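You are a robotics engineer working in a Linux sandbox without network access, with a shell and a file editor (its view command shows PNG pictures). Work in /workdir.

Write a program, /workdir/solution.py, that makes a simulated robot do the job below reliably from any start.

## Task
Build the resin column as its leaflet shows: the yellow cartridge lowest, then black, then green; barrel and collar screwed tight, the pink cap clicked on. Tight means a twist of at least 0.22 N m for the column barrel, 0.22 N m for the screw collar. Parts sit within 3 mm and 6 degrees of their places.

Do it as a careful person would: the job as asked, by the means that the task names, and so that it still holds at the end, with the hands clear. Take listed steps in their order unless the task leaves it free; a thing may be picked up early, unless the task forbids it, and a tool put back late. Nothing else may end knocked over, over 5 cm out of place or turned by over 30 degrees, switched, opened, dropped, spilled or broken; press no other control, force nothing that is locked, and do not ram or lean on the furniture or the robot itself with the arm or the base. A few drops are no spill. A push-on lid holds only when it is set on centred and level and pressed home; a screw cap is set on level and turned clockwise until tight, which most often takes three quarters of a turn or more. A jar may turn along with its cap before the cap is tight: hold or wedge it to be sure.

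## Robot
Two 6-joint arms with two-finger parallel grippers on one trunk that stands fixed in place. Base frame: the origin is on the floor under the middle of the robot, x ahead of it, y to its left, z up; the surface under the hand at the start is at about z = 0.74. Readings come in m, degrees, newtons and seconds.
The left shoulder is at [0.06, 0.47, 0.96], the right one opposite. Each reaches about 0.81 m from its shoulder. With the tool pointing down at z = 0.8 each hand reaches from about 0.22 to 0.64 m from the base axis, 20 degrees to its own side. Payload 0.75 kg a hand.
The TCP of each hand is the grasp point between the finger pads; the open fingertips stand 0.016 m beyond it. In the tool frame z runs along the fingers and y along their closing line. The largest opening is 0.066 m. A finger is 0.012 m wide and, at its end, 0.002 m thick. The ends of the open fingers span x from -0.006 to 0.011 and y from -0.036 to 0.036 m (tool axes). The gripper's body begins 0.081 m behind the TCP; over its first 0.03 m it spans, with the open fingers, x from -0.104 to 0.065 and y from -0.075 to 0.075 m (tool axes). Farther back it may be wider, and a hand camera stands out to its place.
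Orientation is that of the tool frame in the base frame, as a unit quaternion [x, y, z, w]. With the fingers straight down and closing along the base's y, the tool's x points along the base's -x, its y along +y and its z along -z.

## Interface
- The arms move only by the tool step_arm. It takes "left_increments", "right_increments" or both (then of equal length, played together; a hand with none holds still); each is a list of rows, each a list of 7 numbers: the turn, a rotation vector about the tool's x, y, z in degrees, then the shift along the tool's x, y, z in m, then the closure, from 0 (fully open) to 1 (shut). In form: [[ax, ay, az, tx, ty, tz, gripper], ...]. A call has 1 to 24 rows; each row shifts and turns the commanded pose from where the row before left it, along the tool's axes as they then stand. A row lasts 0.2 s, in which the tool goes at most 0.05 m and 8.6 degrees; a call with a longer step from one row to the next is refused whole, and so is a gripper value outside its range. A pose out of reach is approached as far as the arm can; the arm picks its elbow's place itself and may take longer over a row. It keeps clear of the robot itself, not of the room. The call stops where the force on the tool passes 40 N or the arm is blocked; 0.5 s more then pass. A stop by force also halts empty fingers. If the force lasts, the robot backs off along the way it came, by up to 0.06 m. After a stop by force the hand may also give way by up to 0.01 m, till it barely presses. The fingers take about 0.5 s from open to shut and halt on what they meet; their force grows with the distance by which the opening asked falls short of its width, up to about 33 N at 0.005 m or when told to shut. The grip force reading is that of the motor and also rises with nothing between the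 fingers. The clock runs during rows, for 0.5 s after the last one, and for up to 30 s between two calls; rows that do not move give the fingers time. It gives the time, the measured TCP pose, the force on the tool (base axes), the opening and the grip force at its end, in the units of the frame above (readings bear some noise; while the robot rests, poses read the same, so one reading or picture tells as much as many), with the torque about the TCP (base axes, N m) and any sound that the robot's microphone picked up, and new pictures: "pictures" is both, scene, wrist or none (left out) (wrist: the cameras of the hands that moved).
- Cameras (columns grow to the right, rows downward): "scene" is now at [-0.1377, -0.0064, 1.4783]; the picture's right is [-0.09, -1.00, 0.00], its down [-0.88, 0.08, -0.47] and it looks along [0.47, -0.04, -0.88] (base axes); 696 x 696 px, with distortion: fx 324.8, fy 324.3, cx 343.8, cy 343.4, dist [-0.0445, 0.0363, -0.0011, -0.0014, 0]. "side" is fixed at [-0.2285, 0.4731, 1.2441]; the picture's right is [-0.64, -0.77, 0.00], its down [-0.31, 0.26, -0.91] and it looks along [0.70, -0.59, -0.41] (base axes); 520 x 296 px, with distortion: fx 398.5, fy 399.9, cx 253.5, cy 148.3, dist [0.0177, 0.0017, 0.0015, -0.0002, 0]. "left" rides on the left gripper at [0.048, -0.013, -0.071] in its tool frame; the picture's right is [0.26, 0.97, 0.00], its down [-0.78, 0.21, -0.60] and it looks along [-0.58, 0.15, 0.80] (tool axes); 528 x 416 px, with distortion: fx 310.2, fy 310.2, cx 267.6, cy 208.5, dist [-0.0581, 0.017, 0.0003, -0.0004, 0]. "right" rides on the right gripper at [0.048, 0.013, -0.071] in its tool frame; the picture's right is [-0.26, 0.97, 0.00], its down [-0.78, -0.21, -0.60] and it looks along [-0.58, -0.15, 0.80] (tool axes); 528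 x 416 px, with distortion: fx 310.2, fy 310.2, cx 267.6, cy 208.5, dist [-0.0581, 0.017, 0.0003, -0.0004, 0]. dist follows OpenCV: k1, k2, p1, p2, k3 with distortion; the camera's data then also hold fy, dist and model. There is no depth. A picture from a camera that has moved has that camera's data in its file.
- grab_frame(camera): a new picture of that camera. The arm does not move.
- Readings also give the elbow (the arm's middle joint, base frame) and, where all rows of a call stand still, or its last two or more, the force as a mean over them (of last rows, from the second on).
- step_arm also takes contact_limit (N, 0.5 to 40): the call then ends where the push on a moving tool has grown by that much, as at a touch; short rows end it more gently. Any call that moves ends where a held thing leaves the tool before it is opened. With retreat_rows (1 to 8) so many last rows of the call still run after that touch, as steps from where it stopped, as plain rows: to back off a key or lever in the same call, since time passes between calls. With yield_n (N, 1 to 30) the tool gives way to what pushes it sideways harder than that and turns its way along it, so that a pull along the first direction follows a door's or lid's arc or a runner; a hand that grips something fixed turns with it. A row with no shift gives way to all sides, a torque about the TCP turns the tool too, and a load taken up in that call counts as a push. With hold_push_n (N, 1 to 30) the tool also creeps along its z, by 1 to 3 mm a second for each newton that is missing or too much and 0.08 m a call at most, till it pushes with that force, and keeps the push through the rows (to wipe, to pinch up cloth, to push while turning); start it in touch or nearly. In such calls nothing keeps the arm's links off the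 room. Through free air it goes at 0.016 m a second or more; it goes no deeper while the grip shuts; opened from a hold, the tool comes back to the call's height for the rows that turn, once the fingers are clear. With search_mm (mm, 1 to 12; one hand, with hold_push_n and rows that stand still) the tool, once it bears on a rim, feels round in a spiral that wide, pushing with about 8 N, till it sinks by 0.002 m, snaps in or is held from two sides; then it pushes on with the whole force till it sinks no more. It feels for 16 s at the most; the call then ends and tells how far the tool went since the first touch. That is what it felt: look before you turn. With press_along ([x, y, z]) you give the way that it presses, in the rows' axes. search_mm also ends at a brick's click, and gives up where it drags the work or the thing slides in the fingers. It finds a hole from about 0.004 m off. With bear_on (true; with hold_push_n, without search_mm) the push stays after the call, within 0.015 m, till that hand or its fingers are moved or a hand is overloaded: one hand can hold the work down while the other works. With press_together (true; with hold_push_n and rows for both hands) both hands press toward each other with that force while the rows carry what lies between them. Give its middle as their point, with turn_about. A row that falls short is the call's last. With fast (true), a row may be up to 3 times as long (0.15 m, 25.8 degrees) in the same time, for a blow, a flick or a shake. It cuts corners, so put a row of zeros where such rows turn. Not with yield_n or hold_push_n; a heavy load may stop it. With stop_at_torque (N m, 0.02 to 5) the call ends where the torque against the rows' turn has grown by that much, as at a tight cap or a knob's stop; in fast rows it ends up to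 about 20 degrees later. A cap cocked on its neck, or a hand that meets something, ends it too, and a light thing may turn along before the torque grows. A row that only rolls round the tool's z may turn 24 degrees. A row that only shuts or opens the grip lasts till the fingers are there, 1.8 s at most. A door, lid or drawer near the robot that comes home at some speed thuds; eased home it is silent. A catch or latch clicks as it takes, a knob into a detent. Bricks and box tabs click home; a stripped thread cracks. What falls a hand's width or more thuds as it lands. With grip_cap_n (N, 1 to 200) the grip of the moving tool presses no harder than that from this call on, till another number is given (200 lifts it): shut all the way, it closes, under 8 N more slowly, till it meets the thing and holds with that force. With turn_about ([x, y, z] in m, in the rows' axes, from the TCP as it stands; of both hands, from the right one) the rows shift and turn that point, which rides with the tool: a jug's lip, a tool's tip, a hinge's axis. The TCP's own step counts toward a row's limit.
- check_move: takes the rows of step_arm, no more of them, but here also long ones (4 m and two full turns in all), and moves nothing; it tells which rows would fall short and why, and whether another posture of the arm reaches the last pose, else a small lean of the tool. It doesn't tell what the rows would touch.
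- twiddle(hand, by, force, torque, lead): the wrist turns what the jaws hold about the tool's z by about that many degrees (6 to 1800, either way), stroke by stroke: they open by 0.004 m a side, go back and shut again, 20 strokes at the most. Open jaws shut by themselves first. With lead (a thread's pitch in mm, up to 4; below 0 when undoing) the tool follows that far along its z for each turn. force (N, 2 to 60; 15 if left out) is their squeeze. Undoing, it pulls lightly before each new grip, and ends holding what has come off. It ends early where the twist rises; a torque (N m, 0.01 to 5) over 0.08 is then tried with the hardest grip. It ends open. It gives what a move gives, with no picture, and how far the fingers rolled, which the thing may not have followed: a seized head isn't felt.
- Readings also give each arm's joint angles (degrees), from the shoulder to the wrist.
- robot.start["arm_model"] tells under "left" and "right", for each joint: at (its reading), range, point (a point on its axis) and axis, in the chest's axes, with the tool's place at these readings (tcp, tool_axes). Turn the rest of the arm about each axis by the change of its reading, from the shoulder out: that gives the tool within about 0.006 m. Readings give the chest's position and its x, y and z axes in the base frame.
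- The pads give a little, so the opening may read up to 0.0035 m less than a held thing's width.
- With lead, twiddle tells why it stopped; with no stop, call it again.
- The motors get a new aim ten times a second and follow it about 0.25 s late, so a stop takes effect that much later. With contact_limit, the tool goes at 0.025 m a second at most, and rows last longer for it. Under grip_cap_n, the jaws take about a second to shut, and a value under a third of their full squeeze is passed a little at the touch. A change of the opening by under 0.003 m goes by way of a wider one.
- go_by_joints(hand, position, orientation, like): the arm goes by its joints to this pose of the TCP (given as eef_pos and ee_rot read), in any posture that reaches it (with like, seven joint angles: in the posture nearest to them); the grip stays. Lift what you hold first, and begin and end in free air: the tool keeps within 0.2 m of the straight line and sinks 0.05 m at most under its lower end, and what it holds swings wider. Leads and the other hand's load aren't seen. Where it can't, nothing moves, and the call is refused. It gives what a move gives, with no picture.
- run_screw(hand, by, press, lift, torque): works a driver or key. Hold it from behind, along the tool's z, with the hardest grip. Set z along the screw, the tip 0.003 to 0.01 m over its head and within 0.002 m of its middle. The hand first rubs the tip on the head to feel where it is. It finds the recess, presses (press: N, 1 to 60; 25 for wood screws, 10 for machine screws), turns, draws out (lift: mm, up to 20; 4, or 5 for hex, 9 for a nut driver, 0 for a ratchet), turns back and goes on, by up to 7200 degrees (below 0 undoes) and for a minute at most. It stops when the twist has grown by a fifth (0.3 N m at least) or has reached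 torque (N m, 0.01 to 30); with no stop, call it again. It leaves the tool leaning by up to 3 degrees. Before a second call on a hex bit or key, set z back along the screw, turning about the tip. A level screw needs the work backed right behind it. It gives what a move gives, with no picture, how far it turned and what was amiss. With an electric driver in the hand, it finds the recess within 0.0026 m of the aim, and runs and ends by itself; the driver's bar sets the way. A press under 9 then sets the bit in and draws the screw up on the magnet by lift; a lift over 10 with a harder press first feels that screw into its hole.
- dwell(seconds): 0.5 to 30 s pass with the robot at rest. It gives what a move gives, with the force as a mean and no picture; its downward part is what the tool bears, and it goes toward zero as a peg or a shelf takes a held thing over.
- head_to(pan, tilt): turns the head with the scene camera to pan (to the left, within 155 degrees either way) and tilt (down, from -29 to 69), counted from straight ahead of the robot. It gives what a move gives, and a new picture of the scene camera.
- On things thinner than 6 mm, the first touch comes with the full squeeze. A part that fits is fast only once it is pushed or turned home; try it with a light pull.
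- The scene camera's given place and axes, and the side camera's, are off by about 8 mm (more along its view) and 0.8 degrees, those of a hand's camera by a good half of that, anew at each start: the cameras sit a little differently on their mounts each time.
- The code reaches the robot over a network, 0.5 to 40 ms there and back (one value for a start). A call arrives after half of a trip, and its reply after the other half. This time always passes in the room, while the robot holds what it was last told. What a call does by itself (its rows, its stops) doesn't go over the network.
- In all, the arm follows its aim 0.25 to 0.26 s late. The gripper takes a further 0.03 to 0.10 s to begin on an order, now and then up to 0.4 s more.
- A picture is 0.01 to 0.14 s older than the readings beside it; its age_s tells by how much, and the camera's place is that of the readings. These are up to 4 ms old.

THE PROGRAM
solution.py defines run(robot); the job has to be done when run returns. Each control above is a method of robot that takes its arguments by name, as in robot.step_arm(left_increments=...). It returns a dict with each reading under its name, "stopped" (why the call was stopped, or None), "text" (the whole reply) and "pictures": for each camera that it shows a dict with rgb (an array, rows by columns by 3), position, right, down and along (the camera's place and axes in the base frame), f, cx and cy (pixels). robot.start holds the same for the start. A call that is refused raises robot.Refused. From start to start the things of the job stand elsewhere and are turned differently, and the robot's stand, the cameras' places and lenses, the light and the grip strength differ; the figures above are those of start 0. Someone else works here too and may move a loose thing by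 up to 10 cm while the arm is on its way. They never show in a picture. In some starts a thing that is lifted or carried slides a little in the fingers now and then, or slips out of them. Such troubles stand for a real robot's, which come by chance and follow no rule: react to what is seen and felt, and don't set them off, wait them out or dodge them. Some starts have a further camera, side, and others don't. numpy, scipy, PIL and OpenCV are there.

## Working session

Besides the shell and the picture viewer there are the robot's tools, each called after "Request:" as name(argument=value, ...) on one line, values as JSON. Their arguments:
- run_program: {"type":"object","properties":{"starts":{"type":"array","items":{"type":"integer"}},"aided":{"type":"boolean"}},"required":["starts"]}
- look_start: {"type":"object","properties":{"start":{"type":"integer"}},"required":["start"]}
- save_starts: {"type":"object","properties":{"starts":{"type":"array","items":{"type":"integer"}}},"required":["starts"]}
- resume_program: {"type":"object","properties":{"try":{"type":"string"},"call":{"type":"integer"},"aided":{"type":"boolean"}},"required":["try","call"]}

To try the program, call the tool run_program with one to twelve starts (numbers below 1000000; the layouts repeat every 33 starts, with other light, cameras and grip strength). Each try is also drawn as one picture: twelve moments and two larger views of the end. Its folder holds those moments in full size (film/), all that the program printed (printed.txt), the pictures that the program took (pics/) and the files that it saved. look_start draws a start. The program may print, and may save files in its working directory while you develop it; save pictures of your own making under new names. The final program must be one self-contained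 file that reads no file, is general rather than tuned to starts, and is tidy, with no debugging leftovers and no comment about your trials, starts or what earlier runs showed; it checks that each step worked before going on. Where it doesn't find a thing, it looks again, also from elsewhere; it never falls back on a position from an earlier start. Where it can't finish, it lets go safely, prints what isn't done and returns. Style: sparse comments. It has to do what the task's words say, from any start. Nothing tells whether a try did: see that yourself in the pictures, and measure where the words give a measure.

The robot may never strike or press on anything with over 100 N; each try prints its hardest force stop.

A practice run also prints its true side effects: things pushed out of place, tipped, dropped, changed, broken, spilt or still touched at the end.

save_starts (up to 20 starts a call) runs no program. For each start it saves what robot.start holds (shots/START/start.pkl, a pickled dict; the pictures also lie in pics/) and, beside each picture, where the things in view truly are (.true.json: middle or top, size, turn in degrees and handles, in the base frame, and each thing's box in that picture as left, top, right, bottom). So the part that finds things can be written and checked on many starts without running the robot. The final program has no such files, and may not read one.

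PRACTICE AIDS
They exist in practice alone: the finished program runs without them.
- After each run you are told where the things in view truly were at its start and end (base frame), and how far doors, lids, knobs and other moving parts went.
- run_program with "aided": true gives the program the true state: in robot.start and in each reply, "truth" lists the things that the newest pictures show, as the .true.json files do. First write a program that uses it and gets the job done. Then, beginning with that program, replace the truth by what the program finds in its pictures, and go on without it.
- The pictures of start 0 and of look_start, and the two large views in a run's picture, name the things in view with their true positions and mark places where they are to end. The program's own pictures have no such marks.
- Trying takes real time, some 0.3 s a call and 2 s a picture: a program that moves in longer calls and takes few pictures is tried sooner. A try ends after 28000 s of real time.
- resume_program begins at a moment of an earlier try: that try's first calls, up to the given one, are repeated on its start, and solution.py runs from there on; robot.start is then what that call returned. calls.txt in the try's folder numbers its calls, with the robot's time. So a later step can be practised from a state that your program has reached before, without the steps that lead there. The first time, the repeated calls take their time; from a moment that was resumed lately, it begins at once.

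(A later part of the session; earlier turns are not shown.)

```bash
cd /workdir && cat src/g_look.py src/h_scout.py
```

```text
CELL = 2.5


def best(matches):
    return max(matches, key=lambda match: match.score, default=Match(0, None))


def plane(T, xs, ys):
    return put(T, np.stack(np.meshgrid(np.arange(*xs, CELL), np.arange(*ys, CELL), [0], indexing='ij'), -1)[:, :, 0])


def stencil(reach):
    k = np.arange(-int(reach / CELL) - 2, int(reach / CELL) + 3) * CELL
    return np.meshgrid(k, k, indexing='ij')


def average(image, weights):
    return cv2.filter2D(image.astype(np.float32), -1, (weights / weights.sum()).astype(np.float32))


def ring_votes(rgb, radius):
    a, b = stencil(radius)
    r = np.hypot(a, b) + 1e-6
    ring = np.exp(-((r - radius) / CELL) ** 2)
    kernels = np.array([(b / r) ** 2 - .3, 2 * a * b / r ** 2, (a / r) ** 2 - .3]) * ring / ring.sum()
    return sum(cv2.filter2D(s, -1, k.astype(np.float32)) for s, k in zip(slopes(rgb, .7), kernels))


def peaks(score, grid, count):
    score, spots = score.copy(), []
    for _ in range(count):
        spots.append(grid[np.unravel_index(score.argmax(), score.shape)])
        score[np.linalg.norm(grid[..., :2] - spots[-1][:2], axis=-1) < 20] = -1
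    return spots


def apart(points, distance):
    kept = []
    for point in points:
        if all(np.linalg.norm((point - other)[:2]) > distance for other in kept):
            kept.append(point)
    return kept


def find_foot(picture, around, reach, shape=FOOT):
    """The foot within reach of a point: a dark square with a bright ring over it."""
    grid = plane(frame(around), (-reach - 100, reach + 100), (-reach - 100, reach + 100))
    plate, rim = (np.log(picture.sample(picture.pixels(put(inv(picture.pose), grid + z * UP))[0]).mean(2) + 6)
                  for z in (PLATE_TOP, RIM))
    r = np.hypot(*stencil(95))
    dark = average(plate, abs(r - 85) < 8) - average(plate, abs(r - 46) < 6)
    bright = average(rim, abs(r - 22) < 3) - average(rim, abs(r - 31) < 3)
    inside = picture.shows(put(inv(picture.pose), grid + RIM * UP))[1] & (np.linalg.norm(grid - around, axis=-1) < reach)
    return best(fit(shape, [picture], frame(spot, rot([0, 0, yaw])), [8, 8, 2, .1, .1, 8], (5, 3, 2))
                for spot in peaks((bright + dark.clip(None, .3)) * inside, grid, 4) for yaw in range(-36, 46, 12))


def board_grey(pictures, board):
    grid, samples = plane(board, (-150, 90), (-250, 250))[::4, ::4].reshape(-1, 3), []
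    for picture in pictures:
        uv, ok = picture.shows(put(inv(picture.pose), grid))
        samples.append(picture.sample(uv[None])[0, ok])
    return np.median(np.concatenate(samples), 0)


def likeness(part, T, views, others):
    """How well the colours of the part at T match the pictures, from 0 to 1."""
    points, normals = part.shape.skin
    lid = (points[:, 2] == part.shape.height) & (part.shape is CARTRIDGE)
    sums = np.zeros((2, 2))
    for picture in views:
        C = inv(picture.pose) @ T
        eye = inv(C)[:3, 3]
        uv, ok = picture.shows(put(C, points), others=others)
        ok &= ((unit(eye - points) * normals).sum(1) > .25) & ~part.shape.hides(points + .1 * normals, eye, 0)
        match = np.where(lid, picture.painted(uv[None], 'white')[0], picture.painted(uv[None], part.paint)[0])
        sums += [[match[ok & kind].sum(), (ok & kind).sum()] for kind in (~lid, lid)]
    return ((sums[:, 0] + [.5, 4]) / (sums[:, 1] + [3, 4])).prod()


def overflow(part, T, views):
    """The share of the silhouette round which the part's colour goes on."""
    shares = [0]
    for picture in views:
        uv, ok = picture.pixels(put(inv(picture.pose) @ T, part.shape.rims))
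        if ok.all():
            hull = cv2.convexHull(uv.astype(np.float32))[:, 0]
            sides = np.roll(hull, -1, 0) - hull
            outside = hull + sides / 2 + 2.5 * unit(sides)[:, ::-1] * [1, -1]
            shares.append(np.average(picture.painted(outside[None], part.paint)[0], weights=np.hypot(*sides.T)))
    return sum(shares) / max(1, len(shares) - 1)


def marked(shape, T, views):
    """The weight of evidence that the shape's marks are where the pose puts them."""
    total = 0
    for picture, (light, dark, contrast) in product(views, shape.marks):
        C, tones, ok = inv(picture.pose) @ T, [], True
        eye = inv(C)[:3, 3]
        for r, z in (light, dark):
            points = circle(r, z, 16)[0]
            normals = circle(1, 0, 16)[0] if 0 < z < shape.height else np.sign(z - 1) * UP
            uv, shown = picture.shows(put(C, points))
            ok &= shown & ((unit(eye - points) * normals).sum(1) > .3)
            tones.append(picture.sample(uv[None], picture.tones)[0, :, 2])
        total += ((tones[0] - tones[1]) / contrast - .5).clip(-.5, .5)[ok].sum()
    return total


class Finder:
    """Finds loose parts in pictures of the hand cameras."""

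    def __init__(self, room):
        self.room = room

    def others(self, part, point):
        near = [(p.shape, p.pose) for p in self.room.parts
                if p is not part and p.pose is not None and not p.thin and np.linalg.norm(p.centre - point) < 150]
        return [(PEDESTAL, self.room.foot)] + near

    def candidates(self, part, views, near=None):
        """Places where the part's colour shows, and places where its top edge does."""
        grid = plane(self.room.board, (-260, 170), (-400, 400))
        grid[..., 2] = self.room.floor(grid) + 5 * part.thin
        radius, height = part.shape.rings[0]
        r, size = np.hypot(*stencil(radius + 20)), part.shape.radius
        votes, weights = np.zeros((2, 2, *grid.shape[:2]))
        for picture, (k, z) in product(views, enumerate((min(height / 2, 15), height))):
            uv, ok = picture.shows(put(inv(picture.pose), grid + z * UP), others=[(PEDESTAL, self.room.foot)])
            weight = average(ok, r < size + 3) ** 2
            if k:
                vote = ring_votes(picture.sample(uv), radius)
            else:
                paint = picture.painted(uv, part.paint) * ok
                vote = average(paint, r < size) - 2.5 * average(paint, abs(r - size - 14) < 4)
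            votes[k] += weight * vote
            weights[k] += weight
        taken = self.room.posts([part])
        free = (np.linalg.norm(grid[..., None, :2] - taken[:, :2], axis=-1) > taken[:, 2]).all(-1)
        x, y, _ = np.moveaxis(put(inv(self.room.board), grid), -1, 0)
        usual = (abs(x + 50) < 185) & (abs(y) < 270)
        likely = np.where(usual, 1, .4) if near is None else np.linalg.norm((grid - near)[..., :2], axis=-1) < 35
        return [peaks(score * free * likely, grid, 4) for score in votes / (weights + .7)]

    def rested(self, part, point, R):
        T = frame(point, R) @ frame(-part.shape.middle)
        return frame((self.room.floor(point) - put(T, part.shape.rims)[:, 2].min()) * UP) @ T

    def match(self, part, views, T, bands=(8, 5, 3, 2), sway=15, rise=6):
        others = self.others(part, T[:3, 3])
        agreement, T = fit(part.shape, views, T, [6, 6, rise, sway, sway, .01], bands, others)
        rims = put(T, part.shape.rims)
        afloat, sunk = ((rims[:, 2] - self.room.floor(rims, margin)).min() for margin in (4, -4))
        afloat *= self.room.off_axis(T[:3, 3]) > 25
        resting = np.exp(-(max(afloat - 3 - 10 * part.thin, -sunk - 3, 0) / 5) ** 2)
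        colours = np.sqrt(likeness(part, T, views, others)) * (1 - overflow(part, T, views) * (part.paint != 'clear'))
        return Match(agreement * colours * resting, T)

    def seeing(self, views, point):
        probes = point + circle(15, 15, 8)[0]
        return [p for p in views if p.shows(put(inv(p.pose), probes))[1].sum() >= 4][-5:]

    def standing(self, part, views, point):
        views = self.seeing(views, point)
        return best(self.match(part, views, frame(lift * UP) @ self.rested(part, point, np.eye(3)), sway=.1)
                    for lift in [0, 10][:1 + part.thin])

    def any_way(self, part, views, point, nudges=20):
        """The best of all ways to lie, lean or stand near the point."""
        views, shape = self.seeing(views, point), part.shape
        if not views:
            return best([])
        band = int(np.clip(2600 / np.linalg.norm(views[-1].pose[:3, 3] - point), 6, 18))
        bands = (band, band // 2, 4)
        axes = [(0, 0), (0, 180), *product(range(0, 360, 45), (25, 55, 120)), *product(range(0, 360, 30), [90])]
        rough = [self.match(part, views[-3:], self.rested(part, point, rot([0, 0, yaw]) @ rot([0, tilt, 0])), bands)
                 for yaw, tilt in axes]
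        found = best(self.match(part, views, m.pose, (6, 3, 2)) for m in sorted(rough, key=lambda m: -m.score)[:6])
        for nudge in np.random.default_rng(1).normal(size=(nudges, 6)) * [2.5, 2.5, 2, 15, 15, 0]:
            found = best([found, self.match(part, views, frame(nudge[:3]) @ shape.turned(found.pose, nudge[3:]), (9, 5, 2))])
        ends = [found.pose, shape.turned(found.pose, [0, 180, 0])]
        if shape.marks:
            return self.match(part, views, max(ends, key=lambda T: marked(shape, T, views)), (3, 2))
        return found._replace(pose=min(ends, key=tilt_of)) if part.thin else found

    def closely(self, part, views, point):
        """The part's pose near a point, from close pictures."""
        spots = [spots[0] for spots in self.candidates(part, views, point)]
        found = best(self.any_way(part, views, spot) for spot in apart([*spots, point], 3))
        if found.pose is not None:
            found = best([found, self.any_way(part, views, put(found.pose, part.shape.middle))])
        return found

    def follow_up(self, part, views):
        """The part's pose in the pictures taken on the way to it."""
        picture, middle = views[-1], part.shape.middle
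        eye = picture.pose[:3, 3]
        ray = put(picture.pose @ picture.shift(part.shape, inv(picture.pose) @ part.pose, 25), middle) - eye
        shifted = frame(eye + ray * (part.centre[2] - eye[2]) / ray[2] - part.centre) @ part.pose
        sway, rise = (.3, 1.5) if tilt_of(part.pose) < 1 else (2, 3)
        rise *= min(1, part.shape.radius / 20)
        return best(self.match(part, views, T, (6, 3, 2), sway, rise) for T in (part.pose, shifted))

    @property
    def casing(self):
        return [(PEDESTAL, self.room.foot)] + [(p.shape, p.pose) for p in self.room.parts if p.fitted and p.outer]

    def mounted(self, part, picture, T):
        """The part's pose near T, on the column."""
        agreement, T = fit(part.shape, [picture], T, [.7, .7, 3, 4, 4, .01], (4, 2), self.casing)
        return Match(agreement * np.sqrt(likeness(part, T, [picture], self.casing)), T)

    def dropped_in(self, part, picture, T):
        """Whether a disc's colour shows at T, inside the column, and no higher up."""
        return likeness(part, T, [picture], self.casing) > .3 and overflow(part, T, [picture]) < .15


# Views of the foot: distance, swing, tilt and roll. Views of the board: x, y (to the arm's side), swing and tilt.
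FOOT_VIEWS = [(260, 0, 0, 0), (150, 0, 5, 0), (150, 40, 20, 0), (150, 0, 15, 70), (150, 0, 30, 0), (150, -40, 20, 0),
              (150, 0, 15, -70)]
SURVEY = [(-30, 150, 0, -15), (-200, 70, 0, -5), (-160, 180, 50, -20), (-160, 240, 0, -5)]
WIDER_SURVEY = [(60, 60, 0, 10), (-170, 0, 30, 10), (-150, 340, 0, -15), (50, 280, 0, 0)]
PLAINEST_FIRST = ['red', 'blue', 'yellow', 'green', 'pink', 'black', 'cream', 'clear', 'white']


class Scout:
    """Takes the hand cameras round: calibrates them, finds the parts and checks the column."""

    def __init__(self, robot, arms, room):
        self.robot, self.arms, self.room = robot, arms, room
        self.finder = Finder(room)
        self.active, self.overview = None, []

    def park(self, arm):
        T = frame([330, arm.side * 400, 1030], lean(-15 * arm.side, 10))
        arm.go(*([T] if self.room.foot is None else self.room.route(arm, T)), speed=220)

    def use(self, arm):
        if self.active not in (None, arm):
            self.park(self.active)
        self.active = arm

    def nearest(self, point):
        return min(self.arms, key=lambda arm: np.linalg.norm(point - SHOULDER[arm.name]) - 120 * (arm is self.active))

    def view(self, arm, target, distance, swing=0, tilt=0, roll=0):
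        """A hand camera's picture of the target, from as near to the asked side as the arm gets."""
        self.use(arm)
        posts, balls = self.room.posts(), hand_spheres(FULL_OPENING)
        strays = [part for part in self.room.parts if not part.sure]
        for farther, more in sorted(product(range(0, 300, 10), range(0, 60, 5)), key=lambda c: c[0] + 4 * c[1]):
            R = lean(bearing(arm.name, target) + swing, min(tilt + more, 35)) @ rot([0, 0, roll])
            C = frame(R=R) @ arm.mount
            T = frame(target - C[:3, :3] @ [0, -.2, 1] * (distance + farther) - C[:3, 3], R)
            if (stretch(arm.name, T) < 588 and allowed(arm.joints(T))
                    and min(self.room.clearance(arm, T, balls, posts, strays)[:2]) > 20):
                return arm.go(*self.room.route(arm, T), speed=200, look=True)
        return arm.wait(look=True)

    def survey(self, arm, views):
        return [self.view(arm, put(self.room.board, [x, arm.side * y, 0]), 300, arm.side * swing, tilt)
                for x, y, swing, tilt in views]

    def spot_foot(self):
        found = best([])
        for pan, tilt in ((0, 50), (-20, 42), (20, 42), (0, 60)):
            picture = Picture(self.robot.head_to(pan=pan, tilt=tilt)['pictures']['scene'])
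            found = best([found, find_foot(picture, np.array([520, 0, TABLE + BOARD]), 330)])
            if found.score > .75:
                break
        return frame([*found.pose[:2, 3], TABLE + BOARD], rot([0, 0, unstep(found.pose)[5]]))

    def calibrate(self, arm, calibration):
        """Shows the arm's camera its own fingers and then the foot; tells whether the sightings agree."""
        self.use(arm)
        picture = arm.go(frame([560, arm.side * 330, 1130], lean(-10 * arm.side, 55)), speed=220, look=True)
        calibration.add(picture, picture.fingers, 30)
        picture = arm.open(36, look=True)
        calibration.add(picture, picture.fingers, 30)
        arm.spread()
        pictures, seen = [], 0
        for view in FOOT_VIEWS:
            pictures.append(self.view(arm, put(self.room.foot, [0, 0, 45]), *view))
            seen += calibration.add(pictures[-1], FOOT, (80, 50, 50, 15)[min(seen, 3)])
            self.room.foot = self.room.board = calibration.foot
            if len(pictures) - seen > 2:
                return False
        self.overview += pictures[:1] + self.survey(arm, SURVEY)
        return calibration.misfit < 4

    def get_bearings(self):
        for _ in range(4):
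            for arm in self.arms:
                arm.errors = np.zeros(12)
                self.park(arm)
            self.room.foot = self.room.board = self.spot_foot()
            calibration, self.active, self.overview = Calibration(self.arms, self.room.foot), None, []
            if all(self.calibrate(arm, calibration) for arm in self.arms):
                for arm in self.arms:
                    arm.grey = board_grey([picture for picture in self.overview if picture.arm is arm], self.room.board)
                return
        raise Setback("the column's foot is not to be found")

    def take_stock(self):
        parts = self.room.parts
        for part in sorted(parts, key=lambda part: (PLAINEST_FIRST.index(part.paint), -part.shape.radius)):
            spots = np.concatenate(self.finder.candidates(part, self.overview))
            found = best(self.finder.standing(part, self.overview, spot) for spot in spots)
            if found.score > .45 and self.room.flat(found.pose, part.shape.radius + 4):
                self.place(part, found.pose)
        for part in sorted(parts, key=lambda part: -part.shape.height):
            if not part.sure:
                self.locate(part)
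        self.room.rails = np.array([[*part.centre[:2], 25] for part in parts if part.thin])

    def place(self, part, T):
        if tilt_of(T) < 4:
            T = frame(T[:3, 3])
        rims = put(T, part.shape.rims)
        sunk = (self.room.floor(rims, -4) - rims[:, 2]).max()
        part.pose, part.sure = frame(max(sunk, 0) * UP) @ levelled(T), True

    def searches(self, part):
        """Ever wider sets of pictures to look for a part in."""
        if part.pose is None:
            yield self.overview
        else:
            spot, part.pose = np.r_[part.centre[:2], self.room.board[2, 3]], None
            arm = self.nearest(spot)
            yield [self.view(arm, spot, 280, swing, -15) for swing in (-30, 30)]
        for views in (SURVEY, WIDER_SURVEY, SURVEY):
            arms = sorted(self.arms, key=lambda arm: arm is not self.active)
            yield [picture for arm in arms for picture in self.survey(arm, views)]

    def locate(self, part):
        for views, credible in zip(self.searches(part), (.25, .22, .18, .18)):
            spots = apart(np.concatenate(self.finder.candidates(part, views)), 10)
            guesses = sorted((self.finder.any_way(part, views, spot, 0) for spot in spots), key=lambda m: -m.score)
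            for spot in apart([put(m.pose, part.shape.middle) for m in guesses if m.score > .08], 25)[:3]:
                arm = self.nearest(spot)
                close = [self.view(arm, spot, 140, swing, tilt) for swing, tilt in ((-50, 0), (0, -25), (50, 0))]
                found = self.finder.closely(part, close, spot)
                if found.score > credible:
                    return self.place(part, found.pose)
        raise Missing('the %s is not to be found' % part.name)

    def column(self, count=3):
        """The outside of the column so far, or of its topmost parts."""
        layers = [(FOOT, 0)] + [(part.shape, part.seat) for part in self.room.parts if part.fitted and part.outer]
        return (Foot if len(layers) <= count else Shape).stack(layers[-count:])

    def face_column(self, part):
        """A picture of the part's place in the column, and the foot's pose as that picture has it."""
        arm, shape = self.nearest(self.room.foot[:3, 3]), self.column(4)
        height = part.seat + min(part.shape.height, 60) * (.5 if part.outer else 1)
        for _ in range(3):
            foot = self.room.foot
            picture = self.view(arm, put(foot, height * UP), 160, tilt=-15 if part.thin else 15)
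            shifted = picture.pose @ picture.shift(shape, inv(picture.pose) @ foot, 25)
            found = best(fit(shape, [picture], T, [5, 5, .3, .05, .05, 3], prior=foot) for T in (foot, shifted))
            if found.score > .35:
                if span(foot, found.pose)[0] > 2:
                    self.room.move_foot(found.pose)
                return picture, found.pose
            found = find_foot(self.view(arm, put(foot, 45 * UP), 330, tilt=-10), foot[:3, 3], 130, self.column(4))
            if found.score > .5:
                self.room.move_foot(found.pose)
        raise Setback('the column is not where it was')

    def inspect(self, part):
        """The part's pose in or on the column, from the foot's axis; None if it is not there."""
        picture, foot = self.face_column(part)
        axis = frame(foot[:3, 3])
        if part.thin and self.finder.dropped_in(part, picture, axis @ upright(part.seat)):
            return upright(part.seat)
        heights = np.arange(part.mouth - 6 if part.thin else part.seat, part.mouth + 4, 3)
        found = best(self.finder.mounted(part, picture, axis @ upright(z)) for z in heights)
        return inv(axis) @ found.pose if found.score > .16 else None
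```

```bash
cd /workdir && cat src/a_geo.py src/b_shapes.py src/c_vision.py
```

```text
from collections import namedtuple
from functools import cached_property, lru_cache
from itertools import product

import numpy as np
import cv2
from scipy.spatial.transform import Rotation

# Lengths are in mm; poses are 4 x 4 matrices in the base frame.
SHOULDER = {'left': np.array([60., 470, 960]), 'right': np.array([60., -470, 960])}
UPPER, FORE, HAND = 305.9, 300.0, 199.7
FLANGE = np.array([[0, 0, 1], [0, 1, 0], [-1, 0, 0.]])
UP = np.array([0, 0, 1.])


def unit(v):
    v = np.asarray(v, float)
    return v / (np.linalg.norm(v, axis=-1, keepdims=True) + 1e-12)


def rot(degrees):
    return cv2.Rodrigues(np.radians(np.asarray(degrees, float)))[0]


def frame(p=(0, 0, 0), R=None):
    T = np.eye(4)
    T[:3, 3] = p
    if R is not None:
        T[:3, :3] = R
    return T


def upright(z, azimuth=0):
    return frame([0, 0, z], rot([0, 0, azimuth]))


def inv(T):
    return frame(-T[:3, :3].T @ T[:3, 3], T[:3, :3].T)


def put(T, points):
    return np.asarray(points, float) @ T[:3, :3].T + T[:3, 3]


def step(x):
    return frame(x[:3], rot(x[3:6]))


def unstep(T):
    return np.r_[T[:3, 3], Rotation.from_matrix(T[:3, :3]).as_rotvec(degrees=True)]


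def span(A, B):
    """The distance and the angle between two poses."""
    return np.linalg.norm(unstep(inv(A) @ B).reshape(2, 3), axis=1)


def lean(azimuth, tilt):
    """Tool axes: the fingers point down and lean towards the azimuth, closing level."""
    return rot([0, 0, azimuth]) @ rot([0, 180 - tilt, 0])


def tilt_of(T):
    return np.degrees(np.arccos(np.clip(T[2, 2], -1, 1)))


def levelled(T):
    """T turned about its own z till its y is level."""
    return T @ upright(0, np.degrees(np.arctan2(-T[2, 1], -T[2, 0])) if tilt_of(T) > 3 else
                       -np.degrees(np.arctan2(T[1, 0], T[0, 0])))


def forward(hand, q):
    R = rot([0, 0, q[0]]) @ rot([0, q[1], 0])
    p = SHOULDER[hand] + R[:, 2] * UPPER
    R = R @ rot([0, q[2] - 90, 0])
    p = p + R[:, 0] * FORE
    R = R @ rot([q[3], 0, 0]) @ rot([0, q[4], 0])
    return frame(p + R[:, 0] * HAND, R @ rot([q[5], 0, 0]) @ FLANGE)


def bearing(hand, point):
    d = point - SHOULDER[hand]
    return np.degrees(np.arctan2(d[1], d[0]))


def stretch(hand, T):
    return np.linalg.norm(T[:3, 3] - HAND * T[:3, 2] - SHOULDER[hand])


def inverse(hand, T):
    w = T[:3, 3] - HAND * T[:3, 2] - SHOULDER[hand]
    elbow = np.arccos(np.clip((w @ w - UPPER ** 2 - FORE ** 2) / (2 * UPPER * FORE), -1, 1))
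    pitch = np.arctan2(np.hypot(w[0], w[1]), w[2])
    pitch -= np.arctan2(FORE * np.sin(elbow), UPPER + FORE * np.cos(elbow))
    q = np.degrees([np.arctan2(w[1], w[0]), pitch, elbow])
    M = (rot([0, 0, q[0]]) @ rot([0, q[1] + q[2] - 90, 0])).T @ T[:3, :3] @ FLANGE.T
    wrist = [np.arctan2(M[1, 0], -M[2, 0]), np.arccos(np.clip(M[0, 0], -1, 1)), np.arctan2(M[0, 1], M[0, 2])]
    return np.r_[q, np.degrees(wrist)]


def blend(A, B, s):
    turn = unstep(inv(A) @ B)[3:]
    return frame(A[:3, 3] + s * (B[:3, 3] - A[:3, 3]), A[:3, :3] @ rot(s * turn))


def circle(r, z, n):
    a = (np.arange(n) + .5) * 2 * np.pi / n
    return np.c_[r * np.cos(a), r * np.sin(a), np.full(n, z)], np.c_[-np.sin(a), np.cos(a), np.zeros(n)]


def line(a, b, n):
    a, b = np.array(a, float), np.array(b, float)
    return a + (np.arange(n)[:, None] + .5) / n * (b - a), np.tile(unit(b - a), (n, 1))


def joined(pieces):
    return [np.concatenate(column) for column in zip(*pieces)]


class Shape:
    """A turned part on the origin, axis up.

    Tubes and glass are (bore, radius, bottom, top), rings are visible edges (radius, height) and walls are
    visible flanks (radius, bottom, top). Marks tell its ends apart: (lighter ring, darker ring, log contrast).
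    """

    def __init__(self, tubes, rings, walls=(), glass=(), marks=()):
        self.tubes, self.rings, self.walls, self.marks = tubes, rings, walls, marks
        self.bulk = [*tubes, *glass]
        self.radius = max(t[1] for t in self.bulk)
        self.height = max(t[3] for t in self.bulk)
        self.middle = self.height / 2 * UP
        self.edges = joined([circle(r, z, int(np.clip(3 * r, 20, 60))) for r, z in rings])

    @classmethod
    def stack(cls, layers):
        """One shape made of (shape, height) layers."""
        return cls([(a, b, low + z, top + z) for s, z in layers for a, b, low, top in s.tubes],
                   [(r, level + z) for s, z in layers for r, level in s.rings],
                   [(r, low + z, top + z) for s, z in layers for r, low, top in s.walls])

    def turned(self, T, degrees):
        """The pose T, turned about the shape's middle."""
        return T @ frame(self.middle, rot(degrees)) @ frame(-self.middle)

    def hides(self, points, eye, skin=.35):
        hidden = np.zeros(len(points), bool)
        d = eye - points
        dz = np.where(abs(d[:, 2]) < 1e-6, 1e-6, d[:, 2])
        a = (d[:, :2] ** 2).sum(1) + 1e-9
        b = (points[:, :2] * d[:, :2]).sum(1)
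        c = (points[:, :2] ** 2).sum(1)
        for bore, radius, bottom, top in self.tubes:
            ends = (np.array([[bottom + skin], [top - skin]]) - points[:, 2]) / dz
            t0, t1 = np.maximum(ends.min(0), 0), np.minimum(ends.max(0), 1)
            t = np.stack([np.minimum(np.maximum(-b / a, t0), t1), t0, t1])
            r2 = a * t * t + 2 * b * t + c
            inside = r2.max(0) > ((bore + skin) ** 2 if bore else -1)
            hidden |= (t1 > t0) & (r2[0] < (radius - skin) ** 2) & inside
        return hidden

    @cached_property
    def skin(self):
        """Points on the solid surface, and their normals."""
        pieces = []
        for bore, radius, bottom, top in self.tubes:
            for r, (z, side) in product(np.linspace(bore, radius, 4)[1:3], ((top, 1), (bottom, -1))):
                pieces.append((circle(r, z, 10)[0], np.tile(side * UP, (10, 1))))
            for z in np.linspace(bottom, top, int(top - bottom) // 7 + 2)[1:-1]:
                pieces.append((circle(radius, z, 20)[0], circle(1, 0, 20)[0]))
        return joined(pieces)

    @cached_property
    def rims(self):
        return np.concatenate([circle(t[1], z, 20)[0] for t in self.bulk for z in t[2:]])

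    def outline(self, eye):
        pieces = [self.edges]
        for r, bottom, top in self.walls:
            spread = np.arccos(r / max(r, np.hypot(eye[0], eye[1])))
            for a in np.arctan2(eye[1], eye[0]) + np.array([-spread, spread]):
                x, y = r * np.cos(a), r * np.sin(a)
                pieces.append(line([x, y, bottom], [x, y, top], int(np.clip((top - bottom) / 2.5, 3, 24))))
        points, tangents = joined(pieces)
        seen = ~self.hides(points, eye)
        return points[seen], tangents[seen]


class Foot(Shape):
    def outline(self, eye):
        pieces = [Shape.outline(self, eye)]
        for quarter in range(4):
            R = rot([0, 0, 90 * quarter])
            e = eye @ R
            if e[0] < PLATE - 5:
                x, z = PLATE - FILLET, PLATE_TOP - FILLET
                d = unit([e[0] - x, 0, e[2] - z])
                points, tangents = line([x, 5 - x, z], [x, x - 5, z], 16)
                points = (points + FILLET * np.array([d[2], 0, -d[0]])) @ R.T
                seen = ~self.hides(points, eye)
                pieces.append((points[seen], tangents[seen] @ R.T))
        return joined(pieces)


class Fingers:
    """Both fingers in the tool frame."""

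    def __init__(self, opening):
        self.gap = opening / 2

    def outline(self, eye):
        pieces = []
        for side in (-1, 1):
            far = [[-1.65 - .354 * d, side * (self.gap + .097 * d), TIP - d] for d in (2, 45)]
            near = [[8.18 + .202 * d, side * (self.gap + 1.8 + .433 * d), TIP - d] for d in (2, 32)]
            end = [[x, side * self.gap, TIP] for x in (0, 6.7)]
            pieces += [line(*far, 25), line(*near, 25), line(*end, 8)]
        return joined(pieces)

    def hides(self, points, eye, margin=1.5):
        hidden = np.zeros(len(points), bool)
        for side in (-1, 1):
            normals = np.array([[0, 0, 1], [-1, 0, .354], [1, 0, .202], [0, -side, -.097], [0, side, .433]])
            limits = np.array([0, 1.65, 8.18, -self.gap, self.gap + 1.8]) + margin
            room = limits - (points - [0, 0, TIP]) @ normals.T
            rate = (eye - points) @ normals.T
            t = room / np.where(abs(rate) < 1e-9, 1e-9, rate)
            hidden |= np.where(rate < 0, t, 0).max(1).clip(0) < np.where(rate >= 0, t, 1).min(1).clip(None, 1)
        return hidden


TIP = 16.65
PLATE, PLATE_TOP, FILLET = 55, 16, 3
RIM, SOCKET = 58, 46
TABLE, BOARD = 740, 8

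FOOT = Foot([(20.45, 24.5, SOCKET, RIM), (20.45, 25, SOCKET, RIM - .5), (0, 25, 0, SOCKET)],
            [(20.45, RIM), (25, RIM - .5), (25, PLATE_TOP)], [(25, 24, 56)])
PEDESTAL = Shape([*FOOT.tubes, (0, PLATE + 4, 0, PLATE_TOP)], FOOT.rings)


def disc(radius, height, bore=0):
    rings = [(radius, height), (radius, 0)] + ([(bore, height), (bore, 0)] if bore else [])
    return Shape([(bore, radius, 0, height)], rings)


CARTRIDGE = Shape([(0, 16, 1.2, 28.8), (0, 14.8, 0, 30)], [(12.8, 30), (14.8, 30), (16, 28.8), (16, 1.2), (14.8, 0)],
                  [(16, 3, 27)], marks=[((8, 30), (14.2, 30), .6)])
SHAPES = {
    'large frit': disc(20, 4),
    'seal ring': disc(20, 3, 12.5),
    'column barrel': Shape([(20, 23, 88, 91)],
                           [(20, 106), (16.5, 106), (20, 91), (23, 91), (20, 88), (23, 88), (20, 0), (16.5, 0)],
                           [(20, 5, 80)], glass=[(16.5, 20, 0, 106)]),
    'yellow cartridge': CARTRIDGE,
    'black cartridge': CARTRIDGE,
    'green cartridge': CARTRIDGE,
    'small frit': disc(16, 4),
    'column head': Shape([(0, 16, 0, 10), (0, 20, 10, 13), (0, 6.35, 13, 33), (0, 3, 33, 41)],
                         [(20, 13), (20, 10), (16, 0), (6.35, 33), (6.35, 13), (2.8, 41)], [(6.35, 15, 31)]),
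    'screw collar': Shape([(8, 25, 16, 20), (20.5, 25, 0, 16)], [(25, 20), (8, 20), (8, 16), (25, 0), (20.5, 0)], [(25, 2, 18)]),
    'luer cap': Shape([(0, 6.4, 8, 15), (3.3, 6.3, 0, 8), (0, 5.6, 8, 16)],
                      [(5.6, 16), (6.4, 15.1), (6.2, 0), (3.3, 0)], [(6.35, 2, 14)],
                      marks=[((4.8, 0), (1.5, 0), .3), ((6.4, 11), (6.4, 8.8), .12), ((6.4, 6.6), (6.4, 8.8), .12)]),
}


# Middle and half range of red over green, blue over both, and lightness: logarithms, against the board's grey.
PAINTS = {
    'white': ([.04, -.08, .4], [.07, .065, 1.1]), 'clear': ([.01, -.04, .55], [.11, .1, .7]),
    'cream': ([.09, -.26, .5], [.08, .08, .8]),
    'red': ([.8, -.55, -.2], [.4, .27, 1]), 'pink': ([1, -.05, -.1], [.7, .27, 1.3]),
    'yellow': ([.18, -1.2, -.2], [.22, .75, 1.2]), 'green': ([-.6, -.08, -.5], [.45, .25, 1.1]),
    'blue': ([-.15, .8, -.5], [.27, .5, 1.3]), 'black': ([.02, 0, -1.5], [.18, .2, .95]),
}
Match = namedtuple('Match', 'score pose')


def slopes(rgb, blur):
    """The products xx, xy and yy of the colour gradient, so scaled that faint edges count too."""
    soft = cv2.GaussianBlur(rgb, (0, 0), blur)
    gx, gy = cv2.Sobel(soft, -1, 1, 0) / 8, cv2.Sobel(soft, -1, 0, 1) / 8
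    products = np.stack([(gx * gx).mean(2), (gx * gy).mean(2), (gy * gy).mean(2)])
    return products / (products[0] + products[2] + 4)


class Picture:
    def __init__(self, data, arm=None):
        self.rgb = np.ascontiguousarray(data['rgb'], np.float32)
        self.focal = np.array([data['f'], data.get('fy', data['f'])])
        self.centre = np.array([data['cx'], data['cy']])
        self.dist = np.array(data.get('dist', [0] * 5), float)
        self.size = np.array(self.rgb.shape[1::-1])
        axes = np.array([data['right'], data['down'], data['along']], float).T
        self.given = frame(1000 * np.array(data['position']), Rotation.from_matrix(axes).as_matrix())
        self.arm = arm
        if arm:
            self.q, self.mount, self.fingers = arm.q.copy(), arm.mount, Fingers(arm.opening)
            self.load = arm.held and (arm.held.shape, arm.grasp.copy())

    @cached_property
    def pose(self):
        return self.arm.true(self.q) @ self.mount if self.arm else self.given

    def pixels(self, points):
        """Pixels of points in the camera's frame, and which of them lie in the picture."""
        xy = points[..., :2] / np.maximum(points[..., 2:], 1)
        x, y = xy[..., 0], xy[..., 1]
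        k1, k2, p1, p2, k3 = self.dist
        r2 = x * x + y * y
        k = 1 + r2 * (k1 + r2 * (k2 + r2 * k3))
        bent = np.stack([x * k + 2 * p1 * x * y + p2 * (r2 + 2 * x * x),
                         y * k + 2 * p2 * x * y + p1 * (r2 + 2 * y * y)], -1)
        uv = bent * self.focal + self.centre
        return uv, (points[..., 2] > 15) & (r2 < 3) & ((uv > 3) & (uv < self.size - 4)).all(-1)

    def sample(self, uv, image=None):
        uv = uv.astype(np.float32)
        return cv2.remap(self.rgb if image is None else image, uv[..., 0], uv[..., 1], cv2.INTER_LINEAR,
                         borderMode=cv2.BORDER_REPLICATE)

    @cached_property
    def tones(self):
        r, g, b = np.log((cv2.GaussianBlur(self.rgb, (0, 0), .8) + 6) / (self.arm.grey + 6)).transpose(2, 0, 1)
        return np.dstack([r - g, b - (r + g) / 2, (r + g + b) / 3]).astype(np.float32)

    def painted(self, uv, paint):
        middle, half = np.float32(PAINTS[paint])
        return np.exp(-np.square(np.square((self.sample(uv, self.tones) - middle) / half)).sum(-1))

    def shows(self, points, shape=None, others=()):
        """Pixels of points in the camera's frame, and which of them nothing hides."""
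        uv, ok = self.pixels(points)
        ok[ok] = ~self.screened(points[ok], shape)
        for other, T in others:
            back = inv(T) @ self.pose
            ok[ok] = ~other.hides(put(back, points[ok]), back[:3, 3], -.5)
        return uv, ok

    def screened(self, points, shape=None):
        """Which points of the camera's frame lie behind the fingers or behind what they hold."""
        if not self.arm or isinstance(shape, Fingers):
            return np.zeros(len(points), bool)
        hidden = self.fingers.hides(put(self.mount, points), self.mount[:3, 3])
        if self.load and self.load[0] is not shape:
            back = inv(self.load[1]) @ self.mount
            hidden |= self.load[0].hides(put(back, points), back[:3, 3], -1.5)
        return hidden

    def trace(self, shape, C, others=()):
        """The outline of a shape whose pose in the camera's frame is C: points, pixels and normals."""
        points, tangents = shape.outline(inv(C)[:3, 3])
        uv, ok = self.shows(put(C, points), shape, others)
        along = unit(self.pixels(put(C, points + .1 * tangents))[0] - uv)
        return points[ok], uv[ok], along[ok, ::-1] * [-1, 1]

    def edges(self, uv, normals, band):
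        """Offset of the best colour edge across each outline point, and how clear and parallel that edge is."""
        k = np.arange(-band - 1.5, band + 1.6, .5)
        comb = uv[:, None] + k[:, None] * normals[:, None]
        before, middle, after = (self.sample(comb + s * (normals[:, ::-1] * [-1, 1])[:, None]) for s in (-1.4, 0, 1.4))
        strip = (before + middle + after) / 3
        slope = (strip[:, 4:] - strip[:, :-4] + strip[:, 3:-1] - strip[:, 1:-3]) / 2
        g, k = np.sqrt((slope ** 2).mean(2)), k[3:-3]
        peak = (g[:, 1:-1] >= g[:, :-2]) & (g[:, 1:-1] > g[:, 2:])
        merit = peak * np.sqrt(g[:, 1:-1]) * np.exp(-(k / band) ** 2)
        i, rows = merit.argmax(1), np.arange(len(uv))
        a, b, c = g[rows, i], g[rows, i + 1], g[rows, i + 2]
        askew = ((after - before)[rows, i + 3] ** 2).mean(1)
        sure = np.clip(b / 10, 0, 1) * (merit.max(1) > 0) * b * b / (b * b + askew + 1e-6)
        return k[i] + (.25 * (a - c) / np.minimum(a - 2 * b + c, -1e-6)).clip(-.5, .5), sure

    def evidence(self, shape, C, band, others=()):
        """Normal equations for a small step of the shape in its own frame, and each edge's agreement."""
        points, uv, normals = self.trace(shape, C, others)
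        if len(points) < 6:
            return np.zeros((6, 6)), np.zeros(6), np.zeros(0)
        offset, sure = self.edges(uv, normals, band)
        seen = put(C, points)
        across = normals * self.focal / seen[:, 2:]
        pull = np.c_[across, -(across * seen[:, :2]).sum(1) / seen[:, 2]] @ C[:3, :3]
        J = np.c_[pull, np.radians(np.cross(points, pull))]
        weight = sure ** 2 / (1 + (4 * offset / band) ** 2) / max(1, band / 2) ** 2
        return J.T @ (weight[:, None] * J), J.T @ (weight * offset), sure * np.exp(-(offset / 1.5) ** 2)

    def shift(self, shape, C, reach, others=()):
        """C moved across the view to where its outline best meets edges, within reach pixels."""
        _, uv, normals = self.trace(shape, C, others)
        if len(uv) < 6:
            return C
        padded = np.pad(slopes(self.rgb, 1.3), ((0, 0), (reach, reach), (reach, reach)))
        n = 2 * reach + 1
        score = np.zeros((n, n))
        for (x, y), (a, b) in zip(uv.round().astype(int), normals):
            xx, xy, yy = padded[:, y:y + n, x:x + n]
            score += (a * a - .3) * xx + 2 * a * b * xy + (b * b - .3) * yy
        best = np.array(np.unravel_index(score.argmax(), score.shape))[::-1] - reach
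        depth = put(C, [0, 0, getattr(shape, 'height', 0) / 2])[2]
        return frame(np.r_[best / self.focal * depth, 0]) @ C


def fit(shape, views, T, spread, bands=(6, 3, 2), others=(), prior=None, camera=None):
    """Fits a pose to the edges in the pictures. Spread is the prior's, in the shape's frame; with a camera pose
    given, T is in that frame of reference."""
    prior = T if prior is None else prior
    stiffness = np.diag(1 / np.asarray(spread, float) ** 2)
    for band in np.repeat(bands, 2):
        H, g, agreement = stiffness.copy(), stiffness @ unstep(inv(T) @ prior), []
        for picture in views:
            h, b, a = picture.evidence(shape, inv(picture.pose if camera is None else camera) @ T, band, others)
            H, g = H + h, g + b
            agreement += list(a)
        T = T @ step(np.linalg.solve(H, g))
    return Match(sum(agreement) / (len(agreement) + 5), T)
```

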